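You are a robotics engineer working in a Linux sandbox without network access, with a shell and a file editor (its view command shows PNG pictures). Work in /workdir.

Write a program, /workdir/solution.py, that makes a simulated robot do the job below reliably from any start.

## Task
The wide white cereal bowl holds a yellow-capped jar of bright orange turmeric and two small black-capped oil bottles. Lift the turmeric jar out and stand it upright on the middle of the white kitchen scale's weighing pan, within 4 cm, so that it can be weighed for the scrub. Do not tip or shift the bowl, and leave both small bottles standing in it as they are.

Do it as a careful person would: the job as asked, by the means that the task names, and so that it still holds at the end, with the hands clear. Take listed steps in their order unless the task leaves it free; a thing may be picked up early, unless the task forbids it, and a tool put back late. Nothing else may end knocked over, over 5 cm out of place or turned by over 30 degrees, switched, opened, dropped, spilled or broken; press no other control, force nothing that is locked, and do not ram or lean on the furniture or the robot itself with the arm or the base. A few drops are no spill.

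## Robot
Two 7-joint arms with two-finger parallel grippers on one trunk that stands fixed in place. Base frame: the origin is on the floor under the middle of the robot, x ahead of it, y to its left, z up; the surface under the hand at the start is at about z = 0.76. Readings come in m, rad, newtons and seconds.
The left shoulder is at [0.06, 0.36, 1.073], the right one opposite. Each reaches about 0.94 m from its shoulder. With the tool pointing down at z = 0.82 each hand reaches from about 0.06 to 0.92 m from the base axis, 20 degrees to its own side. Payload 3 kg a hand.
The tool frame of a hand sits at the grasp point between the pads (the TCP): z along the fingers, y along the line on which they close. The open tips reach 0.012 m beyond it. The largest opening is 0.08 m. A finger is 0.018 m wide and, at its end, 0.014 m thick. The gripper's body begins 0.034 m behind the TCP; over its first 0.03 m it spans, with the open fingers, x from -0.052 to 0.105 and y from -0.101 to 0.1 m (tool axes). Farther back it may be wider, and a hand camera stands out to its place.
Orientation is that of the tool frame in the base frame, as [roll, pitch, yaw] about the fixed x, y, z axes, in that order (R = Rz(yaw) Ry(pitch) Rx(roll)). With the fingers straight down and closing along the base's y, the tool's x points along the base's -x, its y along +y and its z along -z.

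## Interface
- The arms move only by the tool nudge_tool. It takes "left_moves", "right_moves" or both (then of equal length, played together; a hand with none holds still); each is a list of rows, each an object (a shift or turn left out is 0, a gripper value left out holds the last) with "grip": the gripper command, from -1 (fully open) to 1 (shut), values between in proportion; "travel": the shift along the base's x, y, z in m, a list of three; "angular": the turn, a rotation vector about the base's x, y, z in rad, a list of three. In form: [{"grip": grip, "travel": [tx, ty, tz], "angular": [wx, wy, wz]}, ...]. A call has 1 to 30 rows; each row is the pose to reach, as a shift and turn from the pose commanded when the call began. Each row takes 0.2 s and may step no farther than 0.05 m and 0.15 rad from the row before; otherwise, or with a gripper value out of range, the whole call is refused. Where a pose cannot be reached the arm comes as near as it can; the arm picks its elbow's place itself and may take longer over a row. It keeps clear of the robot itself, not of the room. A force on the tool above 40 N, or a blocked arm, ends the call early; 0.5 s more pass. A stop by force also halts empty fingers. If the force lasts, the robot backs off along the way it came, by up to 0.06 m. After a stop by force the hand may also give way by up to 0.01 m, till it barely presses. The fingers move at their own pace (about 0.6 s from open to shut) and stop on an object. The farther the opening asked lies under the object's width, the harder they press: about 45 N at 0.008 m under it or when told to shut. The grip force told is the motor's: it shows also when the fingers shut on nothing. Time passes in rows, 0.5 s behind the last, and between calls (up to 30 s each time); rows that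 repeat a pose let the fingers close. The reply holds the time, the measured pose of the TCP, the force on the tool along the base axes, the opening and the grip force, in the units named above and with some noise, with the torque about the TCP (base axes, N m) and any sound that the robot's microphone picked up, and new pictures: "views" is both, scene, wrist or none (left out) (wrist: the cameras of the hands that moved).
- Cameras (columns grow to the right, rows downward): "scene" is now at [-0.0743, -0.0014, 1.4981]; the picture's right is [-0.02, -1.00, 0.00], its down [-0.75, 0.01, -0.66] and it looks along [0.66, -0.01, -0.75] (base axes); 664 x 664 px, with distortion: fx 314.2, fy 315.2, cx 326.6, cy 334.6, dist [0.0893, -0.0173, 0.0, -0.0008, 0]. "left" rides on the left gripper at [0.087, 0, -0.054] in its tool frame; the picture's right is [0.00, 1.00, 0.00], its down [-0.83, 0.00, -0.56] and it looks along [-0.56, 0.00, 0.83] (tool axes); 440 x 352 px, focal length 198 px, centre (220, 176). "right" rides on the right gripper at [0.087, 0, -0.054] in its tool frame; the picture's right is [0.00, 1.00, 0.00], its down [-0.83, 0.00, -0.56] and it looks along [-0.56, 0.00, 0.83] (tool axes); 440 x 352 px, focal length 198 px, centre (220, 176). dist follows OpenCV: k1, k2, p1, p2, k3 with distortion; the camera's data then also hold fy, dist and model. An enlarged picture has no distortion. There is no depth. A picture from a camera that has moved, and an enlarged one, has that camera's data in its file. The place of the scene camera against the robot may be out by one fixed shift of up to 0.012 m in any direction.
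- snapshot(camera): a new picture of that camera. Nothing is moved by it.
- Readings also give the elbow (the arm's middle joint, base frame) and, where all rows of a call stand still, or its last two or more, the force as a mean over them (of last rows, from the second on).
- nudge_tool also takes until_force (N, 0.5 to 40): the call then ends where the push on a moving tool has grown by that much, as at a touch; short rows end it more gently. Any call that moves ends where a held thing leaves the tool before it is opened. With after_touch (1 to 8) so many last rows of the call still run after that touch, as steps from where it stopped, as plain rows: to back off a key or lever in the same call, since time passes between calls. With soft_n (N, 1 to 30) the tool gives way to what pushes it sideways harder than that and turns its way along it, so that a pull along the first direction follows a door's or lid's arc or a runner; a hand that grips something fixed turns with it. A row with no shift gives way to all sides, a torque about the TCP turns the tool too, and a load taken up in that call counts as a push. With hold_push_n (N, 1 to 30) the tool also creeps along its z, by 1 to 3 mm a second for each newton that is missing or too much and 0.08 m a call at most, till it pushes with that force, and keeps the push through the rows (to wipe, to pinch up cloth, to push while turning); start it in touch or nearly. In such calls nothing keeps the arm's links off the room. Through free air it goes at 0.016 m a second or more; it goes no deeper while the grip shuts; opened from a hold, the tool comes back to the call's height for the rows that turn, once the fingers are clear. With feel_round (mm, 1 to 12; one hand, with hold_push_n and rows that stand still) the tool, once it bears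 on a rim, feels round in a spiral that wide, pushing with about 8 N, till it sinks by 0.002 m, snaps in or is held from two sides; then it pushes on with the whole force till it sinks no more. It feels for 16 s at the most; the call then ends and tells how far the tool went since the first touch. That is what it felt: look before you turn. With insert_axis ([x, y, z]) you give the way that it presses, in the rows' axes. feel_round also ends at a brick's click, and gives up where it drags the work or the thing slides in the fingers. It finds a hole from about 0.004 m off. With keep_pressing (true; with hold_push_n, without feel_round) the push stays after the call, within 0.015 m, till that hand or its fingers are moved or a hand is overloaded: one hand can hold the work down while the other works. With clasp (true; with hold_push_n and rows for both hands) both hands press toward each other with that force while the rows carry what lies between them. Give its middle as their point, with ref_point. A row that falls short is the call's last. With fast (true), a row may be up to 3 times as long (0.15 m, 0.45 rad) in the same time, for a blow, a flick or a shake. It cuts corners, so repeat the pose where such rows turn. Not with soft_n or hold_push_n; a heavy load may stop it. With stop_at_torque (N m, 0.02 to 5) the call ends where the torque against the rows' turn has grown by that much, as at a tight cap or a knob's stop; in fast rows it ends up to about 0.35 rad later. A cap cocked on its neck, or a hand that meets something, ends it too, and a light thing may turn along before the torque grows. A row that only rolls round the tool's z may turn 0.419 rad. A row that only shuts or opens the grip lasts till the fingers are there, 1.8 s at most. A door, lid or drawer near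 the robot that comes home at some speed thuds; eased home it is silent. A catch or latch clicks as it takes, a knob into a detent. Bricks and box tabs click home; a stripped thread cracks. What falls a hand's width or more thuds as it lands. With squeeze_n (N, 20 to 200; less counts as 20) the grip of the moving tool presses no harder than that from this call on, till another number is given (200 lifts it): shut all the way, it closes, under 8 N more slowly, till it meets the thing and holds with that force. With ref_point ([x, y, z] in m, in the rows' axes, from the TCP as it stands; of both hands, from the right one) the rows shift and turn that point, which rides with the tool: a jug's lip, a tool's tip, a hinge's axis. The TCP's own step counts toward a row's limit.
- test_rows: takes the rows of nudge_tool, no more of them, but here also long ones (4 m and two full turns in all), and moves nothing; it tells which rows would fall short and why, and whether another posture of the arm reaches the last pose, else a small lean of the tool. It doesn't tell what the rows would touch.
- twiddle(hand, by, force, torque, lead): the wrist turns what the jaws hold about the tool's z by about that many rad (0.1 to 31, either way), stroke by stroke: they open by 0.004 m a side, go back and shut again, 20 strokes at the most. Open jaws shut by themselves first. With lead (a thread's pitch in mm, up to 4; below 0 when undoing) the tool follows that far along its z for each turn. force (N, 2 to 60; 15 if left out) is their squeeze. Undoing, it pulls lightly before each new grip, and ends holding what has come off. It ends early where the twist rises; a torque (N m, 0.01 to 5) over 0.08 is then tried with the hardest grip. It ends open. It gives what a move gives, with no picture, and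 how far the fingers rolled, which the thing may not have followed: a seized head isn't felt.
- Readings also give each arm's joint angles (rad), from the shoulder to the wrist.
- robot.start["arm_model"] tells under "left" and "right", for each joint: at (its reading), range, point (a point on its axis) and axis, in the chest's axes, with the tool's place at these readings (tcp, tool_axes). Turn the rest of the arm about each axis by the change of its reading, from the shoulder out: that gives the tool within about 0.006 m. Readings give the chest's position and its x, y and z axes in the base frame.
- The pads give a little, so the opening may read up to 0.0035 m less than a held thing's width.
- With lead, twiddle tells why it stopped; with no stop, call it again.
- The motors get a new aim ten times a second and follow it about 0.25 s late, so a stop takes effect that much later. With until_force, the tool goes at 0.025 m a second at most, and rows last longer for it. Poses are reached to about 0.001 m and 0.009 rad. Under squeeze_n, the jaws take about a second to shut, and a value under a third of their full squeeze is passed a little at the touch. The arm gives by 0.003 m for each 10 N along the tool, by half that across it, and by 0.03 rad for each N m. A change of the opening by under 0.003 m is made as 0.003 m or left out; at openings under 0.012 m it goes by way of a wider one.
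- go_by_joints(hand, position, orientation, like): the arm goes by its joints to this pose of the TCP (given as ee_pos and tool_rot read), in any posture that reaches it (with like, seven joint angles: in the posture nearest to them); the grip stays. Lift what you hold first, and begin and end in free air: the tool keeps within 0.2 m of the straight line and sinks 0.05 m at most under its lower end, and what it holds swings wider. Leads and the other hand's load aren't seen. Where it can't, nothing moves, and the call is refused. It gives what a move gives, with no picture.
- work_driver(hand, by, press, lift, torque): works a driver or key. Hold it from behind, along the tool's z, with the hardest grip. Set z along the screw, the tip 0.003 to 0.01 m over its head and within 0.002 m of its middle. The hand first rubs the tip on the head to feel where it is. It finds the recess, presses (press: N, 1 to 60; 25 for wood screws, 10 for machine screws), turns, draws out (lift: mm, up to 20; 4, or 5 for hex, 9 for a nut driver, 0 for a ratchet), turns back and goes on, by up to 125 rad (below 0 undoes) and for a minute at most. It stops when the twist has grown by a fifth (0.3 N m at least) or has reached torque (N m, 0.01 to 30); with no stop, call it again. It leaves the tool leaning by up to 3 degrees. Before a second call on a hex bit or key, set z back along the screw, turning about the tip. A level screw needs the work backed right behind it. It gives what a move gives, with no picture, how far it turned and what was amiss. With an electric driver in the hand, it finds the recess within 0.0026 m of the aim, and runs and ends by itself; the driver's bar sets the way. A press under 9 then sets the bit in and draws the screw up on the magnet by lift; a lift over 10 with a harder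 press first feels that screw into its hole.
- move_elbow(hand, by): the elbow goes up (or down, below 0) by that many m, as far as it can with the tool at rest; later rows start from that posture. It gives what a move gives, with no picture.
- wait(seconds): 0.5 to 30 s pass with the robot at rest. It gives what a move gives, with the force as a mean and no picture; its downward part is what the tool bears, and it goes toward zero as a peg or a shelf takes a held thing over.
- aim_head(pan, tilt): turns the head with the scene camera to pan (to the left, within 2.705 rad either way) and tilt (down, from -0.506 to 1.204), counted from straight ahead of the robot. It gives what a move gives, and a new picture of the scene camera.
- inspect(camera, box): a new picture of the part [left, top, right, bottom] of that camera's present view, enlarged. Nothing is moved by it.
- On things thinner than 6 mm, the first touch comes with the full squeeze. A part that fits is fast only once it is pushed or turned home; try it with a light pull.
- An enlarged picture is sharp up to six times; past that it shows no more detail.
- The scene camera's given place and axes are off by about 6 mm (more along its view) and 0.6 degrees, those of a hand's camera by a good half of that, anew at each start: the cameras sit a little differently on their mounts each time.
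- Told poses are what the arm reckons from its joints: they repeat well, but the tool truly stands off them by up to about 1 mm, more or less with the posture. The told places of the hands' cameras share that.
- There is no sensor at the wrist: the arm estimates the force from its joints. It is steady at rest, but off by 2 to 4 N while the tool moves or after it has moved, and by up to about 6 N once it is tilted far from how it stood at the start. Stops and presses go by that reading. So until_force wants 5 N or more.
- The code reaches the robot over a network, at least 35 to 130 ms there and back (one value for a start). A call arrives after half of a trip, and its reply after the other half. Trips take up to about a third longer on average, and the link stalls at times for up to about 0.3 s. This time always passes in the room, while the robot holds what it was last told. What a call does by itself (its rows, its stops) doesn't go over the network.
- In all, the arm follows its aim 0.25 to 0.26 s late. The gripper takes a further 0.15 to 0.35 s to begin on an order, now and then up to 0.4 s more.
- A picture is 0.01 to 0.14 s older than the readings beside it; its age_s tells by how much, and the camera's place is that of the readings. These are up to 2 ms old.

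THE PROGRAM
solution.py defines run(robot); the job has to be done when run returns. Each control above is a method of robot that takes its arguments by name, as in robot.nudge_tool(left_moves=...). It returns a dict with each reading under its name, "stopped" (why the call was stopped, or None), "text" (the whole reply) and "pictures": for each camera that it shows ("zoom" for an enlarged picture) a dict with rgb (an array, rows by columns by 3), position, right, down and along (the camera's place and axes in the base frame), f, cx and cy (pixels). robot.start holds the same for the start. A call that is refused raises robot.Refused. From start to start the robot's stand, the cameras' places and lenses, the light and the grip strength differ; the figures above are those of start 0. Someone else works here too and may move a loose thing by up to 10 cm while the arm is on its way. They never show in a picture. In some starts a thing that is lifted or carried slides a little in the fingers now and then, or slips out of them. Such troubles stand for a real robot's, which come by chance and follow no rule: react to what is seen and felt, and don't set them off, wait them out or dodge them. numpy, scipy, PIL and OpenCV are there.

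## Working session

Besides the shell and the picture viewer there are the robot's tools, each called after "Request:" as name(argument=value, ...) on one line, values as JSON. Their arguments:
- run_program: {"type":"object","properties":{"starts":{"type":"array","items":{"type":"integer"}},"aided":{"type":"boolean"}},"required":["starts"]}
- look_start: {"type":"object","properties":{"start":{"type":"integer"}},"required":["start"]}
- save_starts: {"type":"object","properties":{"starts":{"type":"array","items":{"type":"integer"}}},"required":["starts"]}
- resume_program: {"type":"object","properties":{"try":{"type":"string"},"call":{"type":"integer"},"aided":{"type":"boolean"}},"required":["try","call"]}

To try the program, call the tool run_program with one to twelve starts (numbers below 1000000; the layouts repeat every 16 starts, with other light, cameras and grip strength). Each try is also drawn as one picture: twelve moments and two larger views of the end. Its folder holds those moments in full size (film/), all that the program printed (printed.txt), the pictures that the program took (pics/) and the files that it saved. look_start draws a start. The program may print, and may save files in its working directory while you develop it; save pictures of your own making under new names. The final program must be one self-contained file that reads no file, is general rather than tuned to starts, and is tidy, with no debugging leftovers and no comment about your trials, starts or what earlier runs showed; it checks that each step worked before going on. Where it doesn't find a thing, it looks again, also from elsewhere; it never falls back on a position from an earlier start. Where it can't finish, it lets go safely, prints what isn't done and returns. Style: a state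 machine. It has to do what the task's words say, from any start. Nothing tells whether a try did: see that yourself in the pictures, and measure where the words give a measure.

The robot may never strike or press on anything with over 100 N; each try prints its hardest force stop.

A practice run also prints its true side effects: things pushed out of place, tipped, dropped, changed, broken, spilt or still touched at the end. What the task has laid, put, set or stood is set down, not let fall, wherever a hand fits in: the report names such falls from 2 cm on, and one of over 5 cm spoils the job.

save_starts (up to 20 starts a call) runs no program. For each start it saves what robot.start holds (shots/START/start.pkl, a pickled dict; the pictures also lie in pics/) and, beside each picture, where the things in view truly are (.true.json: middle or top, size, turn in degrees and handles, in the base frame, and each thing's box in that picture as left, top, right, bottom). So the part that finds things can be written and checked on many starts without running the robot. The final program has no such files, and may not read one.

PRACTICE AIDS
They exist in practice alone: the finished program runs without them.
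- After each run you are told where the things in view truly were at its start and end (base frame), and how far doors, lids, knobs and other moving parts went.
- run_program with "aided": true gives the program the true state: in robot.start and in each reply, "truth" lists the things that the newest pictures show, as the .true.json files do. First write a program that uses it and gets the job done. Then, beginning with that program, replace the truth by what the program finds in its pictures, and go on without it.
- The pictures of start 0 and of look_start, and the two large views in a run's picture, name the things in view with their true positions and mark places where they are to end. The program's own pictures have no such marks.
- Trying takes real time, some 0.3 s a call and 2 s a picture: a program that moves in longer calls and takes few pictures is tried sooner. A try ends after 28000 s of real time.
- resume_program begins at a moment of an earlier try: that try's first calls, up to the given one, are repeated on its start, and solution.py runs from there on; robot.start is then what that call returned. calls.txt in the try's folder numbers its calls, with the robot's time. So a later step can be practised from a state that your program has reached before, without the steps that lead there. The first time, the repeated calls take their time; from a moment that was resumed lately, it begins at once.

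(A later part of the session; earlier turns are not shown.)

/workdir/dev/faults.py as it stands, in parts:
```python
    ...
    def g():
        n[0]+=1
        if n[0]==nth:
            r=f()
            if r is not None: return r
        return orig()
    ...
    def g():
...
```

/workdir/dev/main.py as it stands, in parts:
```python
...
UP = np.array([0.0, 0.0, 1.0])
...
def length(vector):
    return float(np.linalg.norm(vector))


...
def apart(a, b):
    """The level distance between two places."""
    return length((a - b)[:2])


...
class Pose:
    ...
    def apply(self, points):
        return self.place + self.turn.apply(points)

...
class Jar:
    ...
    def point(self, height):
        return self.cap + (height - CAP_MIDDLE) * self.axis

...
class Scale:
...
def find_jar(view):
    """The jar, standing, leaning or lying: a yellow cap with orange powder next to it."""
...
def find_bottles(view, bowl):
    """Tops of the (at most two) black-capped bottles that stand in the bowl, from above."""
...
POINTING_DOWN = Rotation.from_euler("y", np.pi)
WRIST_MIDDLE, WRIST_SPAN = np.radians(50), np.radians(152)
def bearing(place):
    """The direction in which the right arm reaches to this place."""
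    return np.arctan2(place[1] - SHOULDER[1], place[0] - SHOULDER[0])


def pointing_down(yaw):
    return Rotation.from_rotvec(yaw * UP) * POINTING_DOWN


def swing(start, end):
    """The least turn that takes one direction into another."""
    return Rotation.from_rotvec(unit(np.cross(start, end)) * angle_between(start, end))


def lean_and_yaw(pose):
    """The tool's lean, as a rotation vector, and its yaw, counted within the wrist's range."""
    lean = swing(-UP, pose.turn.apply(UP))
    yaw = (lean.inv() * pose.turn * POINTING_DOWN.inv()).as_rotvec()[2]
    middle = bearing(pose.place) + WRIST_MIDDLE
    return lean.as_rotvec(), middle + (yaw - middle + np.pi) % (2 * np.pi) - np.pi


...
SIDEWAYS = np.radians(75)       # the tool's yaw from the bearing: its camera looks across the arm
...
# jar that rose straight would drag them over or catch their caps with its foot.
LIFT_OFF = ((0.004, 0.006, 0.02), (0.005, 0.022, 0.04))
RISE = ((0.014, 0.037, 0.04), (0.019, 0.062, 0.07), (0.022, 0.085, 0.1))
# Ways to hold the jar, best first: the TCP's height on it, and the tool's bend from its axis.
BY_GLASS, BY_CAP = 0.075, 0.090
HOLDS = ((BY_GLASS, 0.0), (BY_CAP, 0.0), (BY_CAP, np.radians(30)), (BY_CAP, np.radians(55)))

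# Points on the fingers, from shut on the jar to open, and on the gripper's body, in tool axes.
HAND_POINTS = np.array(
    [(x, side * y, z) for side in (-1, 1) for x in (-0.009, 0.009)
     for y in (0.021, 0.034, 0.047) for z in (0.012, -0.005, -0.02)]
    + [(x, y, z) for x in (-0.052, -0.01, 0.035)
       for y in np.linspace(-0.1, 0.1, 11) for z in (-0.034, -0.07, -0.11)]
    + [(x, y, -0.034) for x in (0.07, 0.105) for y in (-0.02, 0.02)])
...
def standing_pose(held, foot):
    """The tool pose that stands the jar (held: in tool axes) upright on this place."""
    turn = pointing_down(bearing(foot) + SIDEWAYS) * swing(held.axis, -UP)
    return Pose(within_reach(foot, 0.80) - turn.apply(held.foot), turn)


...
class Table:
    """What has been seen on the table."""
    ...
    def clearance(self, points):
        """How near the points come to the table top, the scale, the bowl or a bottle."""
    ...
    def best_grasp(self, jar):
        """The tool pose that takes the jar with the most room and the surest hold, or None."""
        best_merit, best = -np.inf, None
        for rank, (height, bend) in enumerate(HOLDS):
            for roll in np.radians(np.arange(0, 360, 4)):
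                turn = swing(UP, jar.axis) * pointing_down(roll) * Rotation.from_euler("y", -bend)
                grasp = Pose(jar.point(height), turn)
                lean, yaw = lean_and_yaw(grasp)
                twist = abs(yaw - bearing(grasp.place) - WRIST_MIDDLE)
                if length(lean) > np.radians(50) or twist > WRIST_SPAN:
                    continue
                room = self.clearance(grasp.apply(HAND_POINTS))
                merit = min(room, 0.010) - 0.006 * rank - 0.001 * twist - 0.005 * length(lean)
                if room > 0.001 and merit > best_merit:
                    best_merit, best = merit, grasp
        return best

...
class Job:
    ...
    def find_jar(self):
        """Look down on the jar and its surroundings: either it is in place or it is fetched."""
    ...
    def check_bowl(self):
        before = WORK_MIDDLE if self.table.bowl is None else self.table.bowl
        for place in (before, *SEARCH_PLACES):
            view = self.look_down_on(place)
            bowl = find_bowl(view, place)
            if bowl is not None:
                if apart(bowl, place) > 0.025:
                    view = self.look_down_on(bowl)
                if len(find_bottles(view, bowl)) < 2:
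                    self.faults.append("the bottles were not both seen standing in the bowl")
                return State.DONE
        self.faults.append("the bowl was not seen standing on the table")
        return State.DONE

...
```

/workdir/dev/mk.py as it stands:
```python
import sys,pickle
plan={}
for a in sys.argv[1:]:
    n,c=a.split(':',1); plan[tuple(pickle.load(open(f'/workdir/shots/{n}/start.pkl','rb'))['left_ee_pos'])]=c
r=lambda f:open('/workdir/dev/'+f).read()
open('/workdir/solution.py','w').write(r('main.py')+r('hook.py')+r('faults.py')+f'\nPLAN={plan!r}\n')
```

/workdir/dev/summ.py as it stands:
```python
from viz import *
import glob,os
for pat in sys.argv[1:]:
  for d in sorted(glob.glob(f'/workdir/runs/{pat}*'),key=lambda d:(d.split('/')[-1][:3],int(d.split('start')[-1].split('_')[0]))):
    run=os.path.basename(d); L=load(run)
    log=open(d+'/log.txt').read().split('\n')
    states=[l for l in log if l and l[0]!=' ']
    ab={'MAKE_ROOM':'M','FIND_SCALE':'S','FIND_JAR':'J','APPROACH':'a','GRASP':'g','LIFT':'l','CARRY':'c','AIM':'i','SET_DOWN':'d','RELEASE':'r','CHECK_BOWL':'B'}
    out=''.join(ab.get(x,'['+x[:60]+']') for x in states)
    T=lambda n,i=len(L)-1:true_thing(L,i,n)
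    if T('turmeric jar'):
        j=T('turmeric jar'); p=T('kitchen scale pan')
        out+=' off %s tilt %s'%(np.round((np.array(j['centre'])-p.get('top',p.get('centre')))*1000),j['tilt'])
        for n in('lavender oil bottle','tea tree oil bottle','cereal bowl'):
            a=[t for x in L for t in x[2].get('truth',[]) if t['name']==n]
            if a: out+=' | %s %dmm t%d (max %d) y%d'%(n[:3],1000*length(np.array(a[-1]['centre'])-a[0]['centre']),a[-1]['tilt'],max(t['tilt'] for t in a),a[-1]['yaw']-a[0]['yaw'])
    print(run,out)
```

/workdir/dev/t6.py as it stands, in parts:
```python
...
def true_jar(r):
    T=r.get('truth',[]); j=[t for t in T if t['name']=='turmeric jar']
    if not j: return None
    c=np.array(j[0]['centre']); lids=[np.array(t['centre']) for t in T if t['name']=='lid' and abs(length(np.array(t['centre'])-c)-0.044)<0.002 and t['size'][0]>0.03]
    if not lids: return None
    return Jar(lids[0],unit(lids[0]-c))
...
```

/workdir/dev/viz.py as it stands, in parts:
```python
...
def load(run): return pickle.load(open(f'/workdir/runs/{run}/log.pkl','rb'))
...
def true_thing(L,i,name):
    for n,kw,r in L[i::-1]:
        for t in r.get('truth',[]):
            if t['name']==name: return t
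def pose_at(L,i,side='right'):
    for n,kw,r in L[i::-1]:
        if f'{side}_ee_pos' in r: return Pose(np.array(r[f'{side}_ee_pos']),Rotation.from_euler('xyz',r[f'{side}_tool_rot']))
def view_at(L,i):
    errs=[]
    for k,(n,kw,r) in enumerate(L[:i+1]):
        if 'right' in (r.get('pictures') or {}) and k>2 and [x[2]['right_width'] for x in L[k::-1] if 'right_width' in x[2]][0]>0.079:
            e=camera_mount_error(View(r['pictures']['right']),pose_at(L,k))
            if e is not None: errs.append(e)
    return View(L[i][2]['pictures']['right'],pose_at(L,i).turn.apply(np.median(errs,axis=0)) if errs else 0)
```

Request:
run_program(starts=[38,39,40,41,42,43,44,45], aided=true)

```text
start 38: the program ran to its end; ended at 106 s after 80 calls; force stops 0; side effects: tea tree oil tipped; tea tree oil was pushed out of place; picture: runs/017_start38/film.png
truly, at the start (base frame, m): turmeric jar middle [0.53, 0.083, 0.82], turned -90.0 degrees; kitchen scale pan top [0.743, -0.175, 0.778], turned -90.0 degrees; cereal bowl middle [0.53, 0.1, 0.794], turned -90.0 degrees; lavender oil bottle middle [0.539, 0.118, 0.809], turned -87.0 degrees; tea tree oil bottle middle [0.508, 0.112, 0.812], turned -95.0 degrees; lid middle [0.531, 0.086, 0.864], turned -90.0 degrees; lid middle [0.508, 0.113, 0.846], turned -95.0 degrees; lid middle [0.539, 0.118, 0.843], turned -87.0 degrees; kitchen scale tare button middle [0.639, -0.23, 0.779], slid to -0.0 (shut 0.0, open 0.002); mixing spatula middle [0.72, 0.125, 0.762], turned -12.0 degrees; quilted glass jar middle [0.761, 0.351, 0.811], turned -90.0 degrees; large measuring spoon middle [0.765, 0.258, 0.769], turned 20.0 degrees; kitchen scale middle [0.725, -0.175, 0.769], turned -90.0 degrees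; medium measuring spoon middle [0.759, 0.05, 0.766], turned 7.0 degrees; honey bottle middle [0.766, 0.441, 0.788], turned -66.0 degrees; small measuring spoon middle [0.741, 0.001, 0.765], turned -2.0 degrees
truly, at the end (base frame, m): turmeric jar middle [0.743, -0.179, 0.828], turned -93.0 degrees; kitchen scale pan top [0.743, -0.175, 0.778], turned -90.0 degrees; cereal bowl middle [0.53, 0.1, 0.794], turned -90.0 degrees; lavender oil bottle middle [0.543, 0.117, 0.808], turned -85.0 degrees; tea tree oil bottle middle [0.513, 0.13, 0.805], turned -105.0 degrees; lid middle [0.544, 0.117, 0.843], turned -85.0 degrees; lid middle [0.518, 0.154, 0.829], turned -105.0 degrees; mixing spatula middle [0.72, 0.125, 0.762], turned -12.0 degrees; vanilla cap middle [0.71, 0.645, 0.858], turned -78.0 degrees; medium measuring spoon middle [0.759, 0.05, 0.766], turned 7.0 degrees; large measuring spoon middle [0.765, 0.258, 0.769], turned 20.0 degrees; quilted glass jar middle [0.761, 0.351, 0.811], turned -90.0 degrees; small measuring spoon middle [0.741, 0.001, 0.765], turned -2.0 degrees; vanilla extract bottle middle [0.71, 0.645, 0.811], turned -78.0 degrees
truly, parts that move: kitchen scale tare button slides from 0 (shut) to 2 (open) mm: -0 at the start, -0 to -0 on the way, -0 at the end
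FAULT cycles(job,[(0,22)])
Done: the turmeric jar stands on the middle of the scale's pan.

start 39: the program ran to its end; ended at 100 s after 76 calls; force stops 0; side effects: tea tree oil tipped; tea tree oil was pushed out of place; picture: runs/017_start39/film.png
truly, at the start (base frame, m): turmeric jar middle [0.48, 0.133, 0.82], turned -90.0 degrees; kitchen scale pan top [0.693, -0.125, 0.778], turned -90.0 degrees; cereal bowl middle [0.48, 0.15, 0.794], turned -90.0 degrees; lavender oil bottle middle [0.489, 0.168, 0.809], turned -87.0 degrees; tea tree oil bottle middle [0.458, 0.162, 0.812], turned -95.0 degrees; lid middle [0.481, 0.136, 0.864], turned -90.0 degrees; lid middle [0.489, 0.168, 0.843], turned -87.0 degrees; lid middle [0.458, 0.163, 0.846], turned -95.0 degrees; kitchen scale tare button middle [0.589, -0.18, 0.779], slid to -0.0 (shut 0.0, open 0.002); kitchen scale middle [0.675, -0.125, 0.769], turned -90.0 degrees; mixing spatula middle [0.67, 0.175, 0.762], turned -12.0 degrees; large measuring spoon middle [0.715, 0.308, 0.769], turned 20.0 degrees; medium measuring spoon middle [0.709, 0.1, 0.766], turned 7.0 degrees; quilted glass jar middle [0.711, 0.401, 0.811], turned -90.0 degrees; small measuring spoon middle [0.691, 0.051, 0.765], turned -2.0 degrees; honey bottle middle [0.716, 0.491, 0.788], turned -66.0 degrees
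truly, at the end (base frame, m): turmeric jar middle [0.693, -0.126, 0.828], turned -98.0 degrees; kitchen scale pan top [0.693, -0.125, 0.778], turned -90.0 degrees; cereal bowl middle [0.48, 0.15, 0.794], turned -90.0 degrees; lavender oil bottle middle [0.49, 0.167, 0.808], turned -89.0 degrees; tea tree oil bottle middle [0.457, 0.18, 0.806], turned -100.0 degrees; lid middle [0.49, 0.165, 0.843], turned -89.0 degrees; lid middle [0.453, 0.202, 0.832], turned -100.0 degrees; mixing spatula middle [0.67, 0.175, 0.762], turned -12.0 degrees; medium measuring spoon middle [0.709, 0.1, 0.766], turned 7.0 degrees; vanilla extract bottle middle [0.66, 0.695, 0.811], turned -78.0 degrees; small measuring spoon middle [0.691, 0.051, 0.765], turned -2.0 degrees; large measuring spoon middle [0.715, 0.308, 0.769], turned 20.0 degrees; quilted glass jar middle [0.711, 0.401, 0.811], turned -90.0 degrees; metal screw band middle [0.685, 0.598, 0.768], turned -60.0 degrees; honey bottle middle [0.716, 0.491, 0.788], turned -66.0 degrees; flat metal lid middle [0.685, 0.598, 0.761], turned -76.0 degrees
truly, parts that move: kitchen scale tare button slides from 0 (shut) to 2 (open) mm: -0 at the start, -0 to -0 on the way, -0 at the end
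FAULT cycles(job,[(0,22)])
Done: the turmeric jar stands on the middle of the scale's pan.

start 40: the program ran to its end; ended at 106 s after 79 calls; force stops 0; side effects: lavender oil tipped; tea tree oil tipped; tea tree oil was pushed out of place; lavender oil was pushed out of place; picture: runs/017_start40/film.png
truly, at the start (base frame, m): turmeric jar middle [0.53, 0.133, 0.82], turned -90.0 degrees; kitchen scale pan top [0.743, -0.125, 0.778], turned -90.0 degrees; cereal bowl middle [0.53, 0.15, 0.794], turned -90.0 degrees; lavender oil bottle middle [0.539, 0.168, 0.809], turned -87.0 degrees; tea tree oil bottle middle [0.508, 0.162, 0.812], turned -95.0 degrees; lid middle [0.539, 0.168, 0.843], turned -87.0 degrees; lid middle [0.508, 0.163, 0.846], turned -95.0 degrees; lid middle [0.531, 0.136, 0.864], turned -90.0 degrees; kitchen scale tare button middle [0.639, -0.18, 0.779], slid to -0.0 (shut 0.0, open 0.002); mixing spatula middle [0.72, 0.175, 0.762], turned -12.0 degrees; kitchen scale middle [0.725, -0.125, 0.769], turned -90.0 degrees; quilted glass jar middle [0.761, 0.401, 0.811], turned -90.0 degrees; large measuring spoon middle [0.765, 0.308, 0.769], turned 20.0 degrees; medium measuring spoon middle [0.759, 0.1, 0.766], turned 7.0 degrees; honey bottle middle [0.766, 0.491, 0.788], turned -66.0 degrees; small measuring spoon middle [0.741, 0.051, 0.765], turned -2.0 degrees
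truly, at the end (base frame, m): turmeric jar middle [0.742, -0.128, 0.828], turned -122.0 degrees; kitchen scale pan top [0.743, -0.125, 0.778], turned -90.0 degrees; cereal bowl middle [0.53, 0.15, 0.794], turned -90.0 degrees; lavender oil bottle middle [0.536, 0.189, 0.806], turned -98.0 degrees; tea tree oil bottle middle [0.506, 0.181, 0.806], turned -96.0 degrees; lid middle [0.501, 0.202, 0.833], turned -96.0 degrees; lid middle [0.531, 0.21, 0.833], turned -98.0 degrees; mixing spatula middle [0.72, 0.175, 0.762], turned -12.0 degrees; medium measuring spoon middle [0.759, 0.1, 0.766], turned 7.0 degrees; large measuring spoon middle [0.765, 0.308, 0.769], turned 20.0 degrees; quilted glass jar middle [0.761, 0.401, 0.811], turned -90.0 degrees; small measuring spoon middle [0.741, 0.051, 0.765], turned -2.0 degrees; vanilla extract bottle middle [0.71, 0.695, 0.811], turned -78.0 degrees
truly, parts that move: kitchen scale tare button slides from 0 (shut) to 2 (open) mm: -0 at the start, -0 to -0 on the way, -0 at the end
FAULT cycles(job,[(4,6),(5,22)])
Done: the turmeric jar stands on the middle of the scale's pan.

start 41: the program ran to its end; ended at 224 s after 170 calls; force stops 0; side effects: none; picture: runs/017_start41/film.png
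truly, at the start (base frame, m): turmeric jar middle [0.53, 0.084, 0.82], turned -90.0 degrees; kitchen scale pan top [0.743, -0.175, 0.778], turned -90.0 degrees; cereal bowl middle [0.53, 0.1, 0.794], turned -90.0 degrees; lavender oil bottle middle [0.539, 0.119, 0.809], turned -87.0 degrees; tea tree oil bottle middle [0.508, 0.113, 0.812], turned -95.0 degrees; lid middle [0.531, 0.086, 0.864], turned -90.0 degrees; lid middle [0.539, 0.118, 0.843], turned -87.0 degrees; lid middle [0.508, 0.113, 0.846], turned -95.0 degrees; kitchen scale tare button middle [0.639, -0.23, 0.779], slid to -0.0 (shut 0.0, open 0.002); mixing spatula middle [0.72, 0.125, 0.762], turned -12.0 degrees; kitchen scale middle [0.725, -0.175, 0.769], turned -90.0 degrees; medium measuring spoon middle [0.759, 0.05, 0.766], turned 7.0 degrees; small measuring spoon middle [0.741, 0.001, 0.765], turned -2.0 degrees; large measuring spoon middle [0.765, 0.258, 0.769], turned 20.0 degrees; quilted glass jar middle [0.761, 0.351, 0.811], turned -90.0 degrees; honey bottle middle [0.766, 0.441, 0.788], turned -66.0 degrees
truly, at the end (base frame, m): turmeric jar middle [0.745, -0.18, 0.828], turned -106.0 degrees; kitchen scale pan top [0.743, -0.175, 0.778], turned -90.0 degrees; cereal bowl middle [0.53, 0.1, 0.794], turned -90.0 degrees; lavender oil bottle middle [0.543, 0.116, 0.808], turned -93.0 degrees; tea tree oil bottle middle [0.512, 0.109, 0.808], turned -95.0 degrees; lid middle [0.512, 0.109, 0.842], turned -95.0 degrees; lid middle [0.543, 0.116, 0.843], turned -93.0 degrees; mixing spatula middle [0.72, 0.125, 0.762], turned -12.0 degrees; vanilla cap middle [0.71, 0.645, 0.858], turned -78.0 degrees; medium measuring spoon middle [0.759, 0.05, 0.766], turned 7.0 degrees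; large measuring spoon middle [0.765, 0.258, 0.769], turned 20.0 degrees; quilted glass jar middle [0.761, 0.351, 0.811], turned -90.0 degrees; small measuring spoon middle [0.741, 0.001, 0.765], turned -2.0 degrees; vanilla extract bottle middle [0.71, 0.645, 0.811], turned -78.0 degrees
truly, parts that move: kitchen scale tare button slides from 0 (shut) to 2 (open) mm: -0 at the start, -0 to -0 on the way, -0 at the end
FAULT cycles(job,[(4,6),(5,22)])
Done: the turmeric jar stands on the middle of the scale's pan.

start 42: the program ran to its end; ended at 107 s after 83 calls; force stops 0; side effects: lavender oil tipped; tea tree oil tipped; lavender oil was pushed out of place; tea tree oil was pushed out of place; picture: runs/017_start42/film.png
truly, at the start (base frame, m): turmeric jar middle [0.48, 0.133, 0.82], turned -90.0 degrees; kitchen scale pan top [0.693, -0.125, 0.778], turned -90.0 degrees; cereal bowl middle [0.48, 0.15, 0.794], turned -90.0 degrees; lavender oil bottle middle [0.489, 0.168, 0.809], turned -87.0 degrees; tea tree oil bottle middle [0.458, 0.162, 0.812], turned -95.0 degrees; lid middle [0.481, 0.136, 0.864], turned -90.0 degrees; lid middle [0.458, 0.163, 0.846], turned -95.0 degrees; lid middle [0.489, 0.168, 0.843], turned -87.0 degrees; kitchen scale tare button middle [0.589, -0.18, 0.779], slid to -0.0 (shut 0.0, open 0.002); kitchen scale middle [0.675, -0.125, 0.769], turned -90.0 degrees; mixing spatula middle [0.67, 0.175, 0.762], turned -12.0 degrees; quilted glass jar middle [0.711, 0.401, 0.811], turned -90.0 degrees; large measuring spoon middle [0.715, 0.308, 0.769], turned 20.0 degrees; medium measuring spoon middle [0.709, 0.1, 0.766], turned 7.0 degrees; small measuring spoon middle [0.691, 0.051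, 0.765], turned -2.0 degrees; honey bottle middle [0.716, 0.491, 0.788], turned -66.0 degrees
truly, at the end (base frame, m): turmeric jar middle [0.694, -0.129, 0.828], turned -97.0 degrees; kitchen scale pan top [0.693, -0.125, 0.778], turned -90.0 degrees; cereal bowl middle [0.48, 0.15, 0.794], turned -90.0 degrees; lavender oil bottle middle [0.486, 0.189, 0.806], turned -102.0 degrees; tea tree oil bottle middle [0.456, 0.181, 0.806], turned -92.0 degrees; lid middle [0.451, 0.202, 0.833], turned -92.0 degrees; lid middle [0.481, 0.21, 0.833], turned -102.0 degrees; vanilla cap middle [0.66, 0.695, 0.858], turned -78.0 degrees; mixing spatula middle [0.67, 0.175, 0.762], turned -12.0 degrees; medium measuring spoon middle [0.709, 0.1, 0.766], turned 7.0 degrees; vanilla extract bottle middle [0.66, 0.695, 0.811], turned -78.0 degrees; small measuring spoon middle [0.691, 0.051, 0.765], turned -2.0 degrees; large measuring spoon middle [0.715, 0.308, 0.769], turned 20.0 degrees; quilted glass jar middle [0.711, 0.401, 0.811], turned -90.0 degrees; metal screw band middle [0.685, 0.598, 0.768], turned -60.0 degrees; honey bottle middle [0.716, 0.491, 0.788], turned -66.0 degrees
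truly, parts that move: kitchen scale tare button slides from 0 (shut) to 2 (open) mm: -0 at the start, -0 to -0 on the way, -0 at the end
FAULT cycles(job,[(4,6),(9,22)])
Done: the turmeric jar stands on the middle of the scale's pan.

start 43: the program ran to its end; ended at 30 s after 22 calls; force stops 0; side effects: turmeric tipped; tea tree oil was pushed out of place; lavender oil was pushed out of place; picture: runs/017_start43/film.png
truly, at the start (base frame, m): turmeric jar middle [0.53, 0.133, 0.82], turned -90.0 degrees; kitchen scale pan top [0.743, -0.125, 0.778], turned -90.0 degrees; cereal bowl middle [0.53, 0.15, 0.794], turned -90.0 degrees; lavender oil bottle middle [0.539, 0.168, 0.809], turned -87.0 degrees; tea tree oil bottle middle [0.508, 0.162, 0.812], turned -95.0 degrees; lid middle [0.531, 0.136, 0.864], turned -90.0 degrees; lid middle [0.508, 0.163, 0.846], turned -95.0 degrees; lid middle [0.539, 0.168, 0.843], turned -87.0 degrees; kitchen scale tare button middle [0.639, -0.18, 0.779], slid to -0.0 (shut 0.0, open 0.002); mixing spatula middle [0.72, 0.175, 0.762], turned -12.0 degrees; kitchen scale middle [0.725, -0.125, 0.769], turned -90.0 degrees; medium measuring spoon middle [0.759, 0.1, 0.766], turned 7.0 degrees; large measuring spoon middle [0.765, 0.308, 0.769], turned 20.0 degrees; small measuring spoon middle [0.741, 0.051, 0.765], turned -2.0 degrees; quilted glass jar middle [0.761, 0.401, 0.811], turned -90.0 degrees; honey bottle middle [0.766, 0.491, 0.788], turned -66.0 degrees
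truly, at the end (base frame, m): turmeric jar middle [0.529, 0.147, 0.812], turned 168.0 degrees; kitchen scale pan top [0.743, -0.125, 0.778], turned -90.0 degrees; cereal bowl middle [0.53, 0.15, 0.794], turned -90.0 degrees; lavender oil bottle middle [0.563, 0.174, 0.807], turned -73.0 degrees; tea tree oil bottle middle [0.502, 0.18, 0.807], turned -88.0 degrees; lid middle [0.492, 0.198, 0.835], turned -88.0 degrees; lid middle [0.534, 0.183, 0.838], turned 168.0 degrees; lid middle [0.581, 0.184, 0.835], turned -73.0 degrees; mixing spatula middle [0.72, 0.175, 0.762], turned -12.0 degrees; quilted glass jar middle [0.761, 0.401, 0.811], turned -90.0 degrees; large measuring spoon middle [0.765, 0.308, 0.769], turned 20.0 degrees; medium measuring spoon middle [0.759, 0.1, 0.766], turned 7.0 degrees; small measuring spoon middle [0.741, 0.051, 0.765], turned -2.0 degrees; honey bottle middle [0.766, 0.491, 0.788], turned -66.0 degrees; vanilla extract bottle middle [0.71, 0.695, 0.811], turned -78.0 degrees
truly, parts that move: kitchen scale tare button slides from 0 (shut) to 2 (open) mm: -0 at the start, -0 to -0 on the way, -0 at the end
FAULT cycles(job,[(4,6),(9,22)])
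Not done: the jar was not seen standing on the pan's middle: there is no room for the fingers round the jar

start 44: the program ran to its end; ended at 235 s after 190 calls; force stops 0; side effects: none; picture: runs/017_start44/film.png
truly, at the start (base frame, m): turmeric jar middle [0.53, 0.133, 0.82], turned -90.0 degrees; kitchen scale pan top [0.743, -0.125, 0.778], turned -90.0 degrees; cereal bowl middle [0.53, 0.15, 0.794], turned -90.0 degrees; lavender oil bottle middle [0.539, 0.168, 0.809], turned -87.0 degrees; tea tree oil bottle middle [0.508, 0.162, 0.812], turned -95.0 degrees; lid middle [0.539, 0.168, 0.843], turned -87.0 degrees; lid middle [0.531, 0.136, 0.864], turned -90.0 degrees; lid middle [0.508, 0.163, 0.846], turned -95.0 degrees; kitchen scale tare button middle [0.639, -0.18, 0.779], slid to -0.0 (shut 0.0, open 0.002); kitchen scale middle [0.725, -0.125, 0.769], turned -90.0 degrees; quilted glass jar middle [0.761, 0.401, 0.811], turned -90.0 degrees; mixing spatula middle [0.72, 0.175, 0.762], turned -12.0 degrees; large measuring spoon middle [0.765, 0.308, 0.769], turned 20.0 degrees; honey bottle middle [0.766, 0.491, 0.788], turned -66.0 degrees; medium measuring spoon middle [0.759, 0.1, 0.766], turned 7.0 degrees; small measuring spoon middle [0.741, 0.051, 0.765], turned -2.0 degrees
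truly, at the end (base frame, m): turmeric jar middle [0.746, -0.13, 0.828], turned -101.0 degrees; kitchen scale pan top [0.743, -0.125, 0.778], turned -90.0 degrees; cereal bowl middle [0.53, 0.15, 0.794], turned -90.0 degrees; lavender oil bottle middle [0.543, 0.164, 0.808], turned -92.0 degrees; tea tree oil bottle middle [0.512, 0.158, 0.808], turned -91.0 degrees; lid middle [0.512, 0.158, 0.842], turned -91.0 degrees; lid middle [0.543, 0.164, 0.842], turned -92.0 degrees; mixing spatula middle [0.72, 0.175, 0.762], turned -12.0 degrees; medium measuring spoon middle [0.759, 0.1, 0.766], turned 7.0 degrees; large measuring spoon middle [0.765, 0.308, 0.769], turned 20.0 degrees; small measuring spoon middle [0.741, 0.051, 0.765], turned -2.0 degrees; quilted glass jar middle [0.761, 0.401, 0.811], turned -90.0 degrees; vanilla extract bottle middle [0.71, 0.695, 0.811], turned -78.0 degrees
truly, parts that move: kitchen scale tare button slides from 0 (shut) to 2 (open) mm: -0 at the start, -0 to -0 on the way, -0 at the end
FAULT cycles(job,[(2.5,3),(3,22)])
Done: the turmeric jar stands on the middle of the scale's pan.

start 45: the program ran to its end; ended at 211 s after 170 calls; force stops 0; side effects: none; picture: runs/017_start45/film.png
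truly, at the start (base frame, m): turmeric jar middle [0.53, 0.133, 0.82], turned -90.0 degrees; kitchen scale pan top [0.743, -0.125, 0.778], turned -90.0 degrees; cereal bowl middle [0.53, 0.15, 0.794], turned -90.0 degrees; lavender oil bottle middle [0.539, 0.168, 0.809], turned -87.0 degrees; tea tree oil bottle middle [0.508, 0.162, 0.812], turned -95.0 degrees; lid middle [0.539, 0.168, 0.843], turned -87.0 degrees; lid middle [0.531, 0.136, 0.864], turned -90.0 degrees; lid middle [0.508, 0.163, 0.846], turned -95.0 degrees; quilted glass jar middle [0.761, 0.401, 0.811], turned -90.0 degrees; large measuring spoon middle [0.765, 0.308, 0.769], turned 20.0 degrees; mixing spatula middle [0.72, 0.175, 0.762], turned -12.0 degrees; honey bottle middle [0.766, 0.491, 0.788], turned -66.0 degrees; kitchen scale tare button middle [0.639, -0.18, 0.779], slid to -0.0 (shut 0.0, open 0.002); medium measuring spoon middle [0.759, 0.1, 0.766], turned 7.0 degrees; small measuring spoon middle [0.741, 0.051, 0.765], turned -2.0 degrees; kitchen scale middle [0.725, -0.125, 0.769], turned -90.0 degrees
truly, at the end (base frame, m): turmeric jar middle [0.745, -0.131, 0.828], turned -105.0 degrees; cereal bowl middle [0.53, 0.15, 0.794], turned -90.0 degrees; lavender oil bottle middle [0.541, 0.167, 0.808], turned -91.0 degrees; tea tree oil bottle middle [0.511, 0.156, 0.808], turned -99.0 degrees; lid middle [0.511, 0.156, 0.843], turned -99.0 degrees; lid middle [0.541, 0.167, 0.842], turned -91.0 degrees; mixing spatula middle [0.72, 0.175, 0.762], turned -12.0 degrees; medium measuring spoon middle [0.759, 0.1, 0.766], turned 7.0 degrees; large measuring spoon middle [0.765, 0.308, 0.769], turned 20.0 degrees; small measuring spoon middle [0.741, 0.051, 0.765],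 turned -2.0 degrees; quilted glass jar middle [0.761, 0.401, 0.811], turned -90.0 degrees; vanilla extract bottle middle [0.71, 0.695, 0.811], turned -78.0 degrees
truly, parts that move: kitchen scale tare button slides from 0 (shut) to 2 (open) mm: -0 at the start, -0 to -0 on the way, -0 at the end
FAULT cycles(job,[(2.5,3),(3,22)])
Done: the turmeric jar stands on the middle of the scale's pan.
```

```bash
cd /workdir/dev && python summ.py 017 | sed 's/Jaglr/*/g'; cat ../runs/017*/cyc.txt
```

```text
017_start38 MS***JaglcidrJB[END []] off [ 0. -4. 50.] tilt 0 | lav 4mm t3 (max 4) y2 | tea 19mm t45 (max 45) y-10 | cer 0mm t0 (max 0) y0
017_start39 MS***JaglcidrJB[END []] off [ 0. -1. 50.] tilt 0 | lav 1mm t2 (max 3) y-2 | tea 18mm t40 (max 40) y-5 | cer 0mm t0 (max 0) y0
017_start40 MS**JaglJJaglcidrJB[END []] off [-1. -3. 50.] tilt 0 | lav 21mm t39 (max 39) y-11 | tea 20mm t39 (max 39) y-1 | cer 0mm t0 (max 0) y0
017_start41 MS********JaglcidrJB[END []] off [ 2. -5. 50.] tilt 0 | lav 5mm t0 (max 8) y-6 | tea 6mm t0 (max 7) y0 | cer 0mm t0 (max 0) y0
017_start42 MS***JaaglcidrJB[END []] off [ 1. -4. 50.] tilt 0 | lav 21mm t39 (max 39) y-15 | tea 20mm t39 (max 39) y3 | cer 0mm t0 (max 0) y0
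017_start43 MSJaglJJa[END ["the jar was not seen standing on the pan's middle: the] off [-214.  272.   34.] tilt 54 | lav 24mm t36 (max 36) y14 | tea 19mm t37 (max 37) y7 | cer 0mm t0 (max 0) y0
017_start44 MS***Jaaglr*****JaaglcidrJB[END []] off [ 3. -5. 50.] tilt 0 | lav 5mm t0 (max 8) y-5 | tea 6mm t0 (max 9) y4 | cer 0mm t0 (max 0) y0
017_start45 MS********JaglcidrJB[END []] off [ 2. -6. 50.] tilt 0 | lav 2mm t0 (max 7) y-4 | tea 7mm t0 (max 7) y-4 | cer 0mm t0 (max 0) y0
[(0, 22)] L3/2/1 d2/0/3 L2/0/2 d7/2/5 L6/1/6 d4/4/7 L5/3/45
[(0, 22)] L3/3/1 d3/3/2 L4/1/2 d2/2/2 L3/0/40
[(4, 6), (5, 22)] L3/3/5 d2/0/2 L2/3/1 d10/3/9 L10/1/1 d40/39/39 L40/39/39
[(4, 6), (5, 22)] L3/3/5 d2/3/2 L2/2/3 d4/3/4 L4/3/1 d6/7/5 L6/2/1 d7/7/7 L7/1/0 d6/6/5 L6/1/0 d5/6/5 L6/1/0 d6/8/5 L6/1/0 d6/8/5 L6/0/0
[(4, 6), (9, 22)] L3/3/6 d3/1/3 L5/2/0 d8/9/6 L9/0/0 d13/39/39 L13/39/39
[(2.5, 3), (3, 22)] L2/3/3 d8/4/7 L9/1/1 d7/5/7 L11/2/2 d6/5/5 L6/1/0 d6/7/5 L6/0/0 d6/6/5 L6/0/0 d7/7/6 L7/0/0 d6/7/5 L6/0/0 d11/8/7 L11/2/1
[(2.5, 3), (3, 22)] L3/3/3 d2/1/1 L2/3/2 d3/5/3 L3/1/2 d6/5/6 L6/1/0 d7/6/7 L7/0/1 d7/7/7 L7/0/0 d4/3/4 L7/0/0 d7/6/7 L7/0/0 d7/7/7 L6/0/0
```

```bash
cd /workdir; for r in 016_start33 016_start34 017_start43; do grep "^    jar" runs/$r/log.txt | tail -2; done; cd dev; python - <<'EOF'
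from viz import *
from t6 import true_jar
for run in ('016_start33','016_start34'):
    L=load(run); i=max(k for k,x in enumerate(L) if 'right' in (x[2].get('pictures') or {})); tj=true_jar(L[i][2]); print(tj)
    v=view_at(L,i); j=find_jar(v); T=Table(Scale(np.array(true_thing(L,i,'kitchen scale pan')['top']),0.))
    for J in (tj,j):
      best=[]
      for roll in np.radians(np.arange(0,360,4)):
        turn=swing(UP,J.axis)*pointing_down(roll)*Rotation.from_euler('y',-np.radians(55)); g=Pose(J.point(.09),turn); lean,yaw=lean_and_yaw(g)
        best.append((np.degrees(length(lean)),np.degrees(yaw),np.degrees(yaw-bearing(g.place)-WRIST_MIDDLE),T.clearance(g.apply(HAND_POINTS))*1000,turn.apply([1,0,0])[2]))
      print(np.array(sorted(best)[:7:3]))
print(L[0][2]['arm_model']['right']['range'])
for k in (3,8,13): 
    P=pose_at(L,k); print(np.degrees([lean_and_yaw(P)[1],bearing(P.place)]),[x[2]['right_joint angles'] for x in L[k::-1] if 'right_width' in x[2]][0])
EOF
```

```text
    jar [ 0.515 -0.111  0.772] [ 0.008 -0.999 -0.035] bowl [0.48  0.148 0.828] [0.457 0.162 0.854] [0.488 0.166 0.854]
    jar [ 0.52  -0.114  0.779] [ 0.026 -1.     0.007] bowl [0.48  0.148 0.828] [0.457 0.162 0.854] [0.488 0.166 0.854]
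    jar [ 0.538 -0.101  0.775] [-0.017 -0.995 -0.096] bowl [0.53  0.147 0.828] [0.509 0.167 0.854] [0.541 0.17  0.854]
    jar [ 0.538 -0.102  0.777] [-0.012 -1.     0.003] bowl [0.53  0.147 0.828] [0.509 0.167 0.854] [0.541 0.17  0.854]
    jar [0.534 0.183 0.841] [0.093 0.77  0.631] bowl [0.53  0.148 0.828] [0.508 0.162 0.854] [0.538 0.166 0.854]
    jar [0.534 0.183 0.845] [0.091 0.767 0.636] bowl [0.532 0.151 0.828] [0.576 0.183 0.854] [0.497 0.196 0.854]
Jar(cap=array([ 0.521, -0.116,  0.782]), axis=array([ 0.022, -1.   ,  0.   ]))
[[  35.007  -88.498 -166.781   -3.097    0.574]
 [  35.653  -91.023 -169.306  -10.619    0.569]
 [  36.963  -84.699 -162.982   -2.978    0.559]]
[[  34.587  -88.441 -166.941   -2.244    0.568]
 [  35.256  -90.992 -169.492  -14.056    0.563]
 [  36.54   -84.603 -163.103   -6.666    0.554]]
Jar(cap=array([ 0.539, -0.102,  0.782]), axis=array([ 0., -1.,  0.]))
[[  35.05   -90.631 -169.308   -1.464    0.573]
 [  35.446  -91.893 -170.571   -8.417    0.57 ]
 [  37.362  -85.566 -164.243   -4.108    0.557]]
[[  34.596  -91.089 -169.831   -4.203    0.567]
 [  35.128  -88.538 -167.279   -2.698    0.564]
 [  36.745  -94.93  -173.672  -19.314    0.552]]
[[-2.86234, 2.86234], [-1.72788, 1.72788], [-2.86234, 2.86234], [0.10472, 3.03687], [-2.86234, 2.86234], [-0.57596, 3.12414], [-3.64774, 2.07694]]
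[121.775  52.081] [0.661, 0.677, 0.433, 1.347, -0.517, 1.33, -0.934]
[100.13   46.348] [0.471, 0.735, 0.393, 1.656, -0.354, 0.822, -0.733]
[100.13   46.328] [0.463, 0.702, 0.405, 1.655, -0.34, 0.857, -0.74]
```

```bash
cd /workdir && python - <<'EOF'
s=open('dev/main.py').read()
def rep(a,b):
    global s
    assert s.count(a)==1,a
    s=s.replace(a,b)
rep("LIFT_OFF = ((0.004, 0.006, 0.02), (0.005, 0.022, 0.04))","LIFT_OFF = ((0.0025, 0.003, 0.02), (0.003, 0.022, 0.04))")
rep('''BY_GLASS, BY_CAP = 0.075, 0.090
HOLDS = ((BY_GLASS, 0.0), (BY_CAP, 0.0), (BY_CAP, np.radians(30)), (BY_CAP, np.radians(55)))
''','''BY_SIDE, BY_GLASS, BY_CAP = 0.066, 0.075, 0.090
HOLDS = [(height, np.radians(bend)) for height, bend in
         ((BY_GLASS, 0), (BY_CAP, 0), (BY_SIDE, -70), (BY_CAP, 30), (BY_CAP, -30), (BY_CAP, 55))]
''')
rep('''    turn = pointing_down(bearing(foot) + SIDEWAYS) * swing(held.axis, -UP)
''','''    upright = swing(held.axis, -UP)
    fingers = (POINTING_DOWN * upright).apply(UP)
    # A hand that has to lean far does so toward its own shoulder.
    yaw = SIDEWAYS if upright.magnitude() < np.radians(25) else -np.arctan2(fingers[1], fingers[0])
    turn = pointing_down(bearing(foot) + yaw) * upright
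''')
rep("0.006 * rank","0.005 * min(rank, 2)")
rep('''                if len(find_bottles(view, bowl)) < 2:
''','''                if sum(apart(top, bowl) < 0.04 for top in find_bottles(view, bowl)) < 2:
''')
open('dev/main.py','w').write(s)
EOF
python dev/mk.py '33:drop(job,4,[0.03,-0.15,0.86])' '34:drop(job,4,[0.0,-0.22,0.85],[-0.6,0,0])' '35:drop(job,4,[0.05,-0.15,0.85],[0,-0.6,0])' '37:drop(job,4,[-0.02,-0.15,0.85],[0,0.6,0])' '38:drop(job,4,[0.2,-0.24,0.865],[0.5,0.3,0])' && python -c "import solution"
```

```text
(no output)
```

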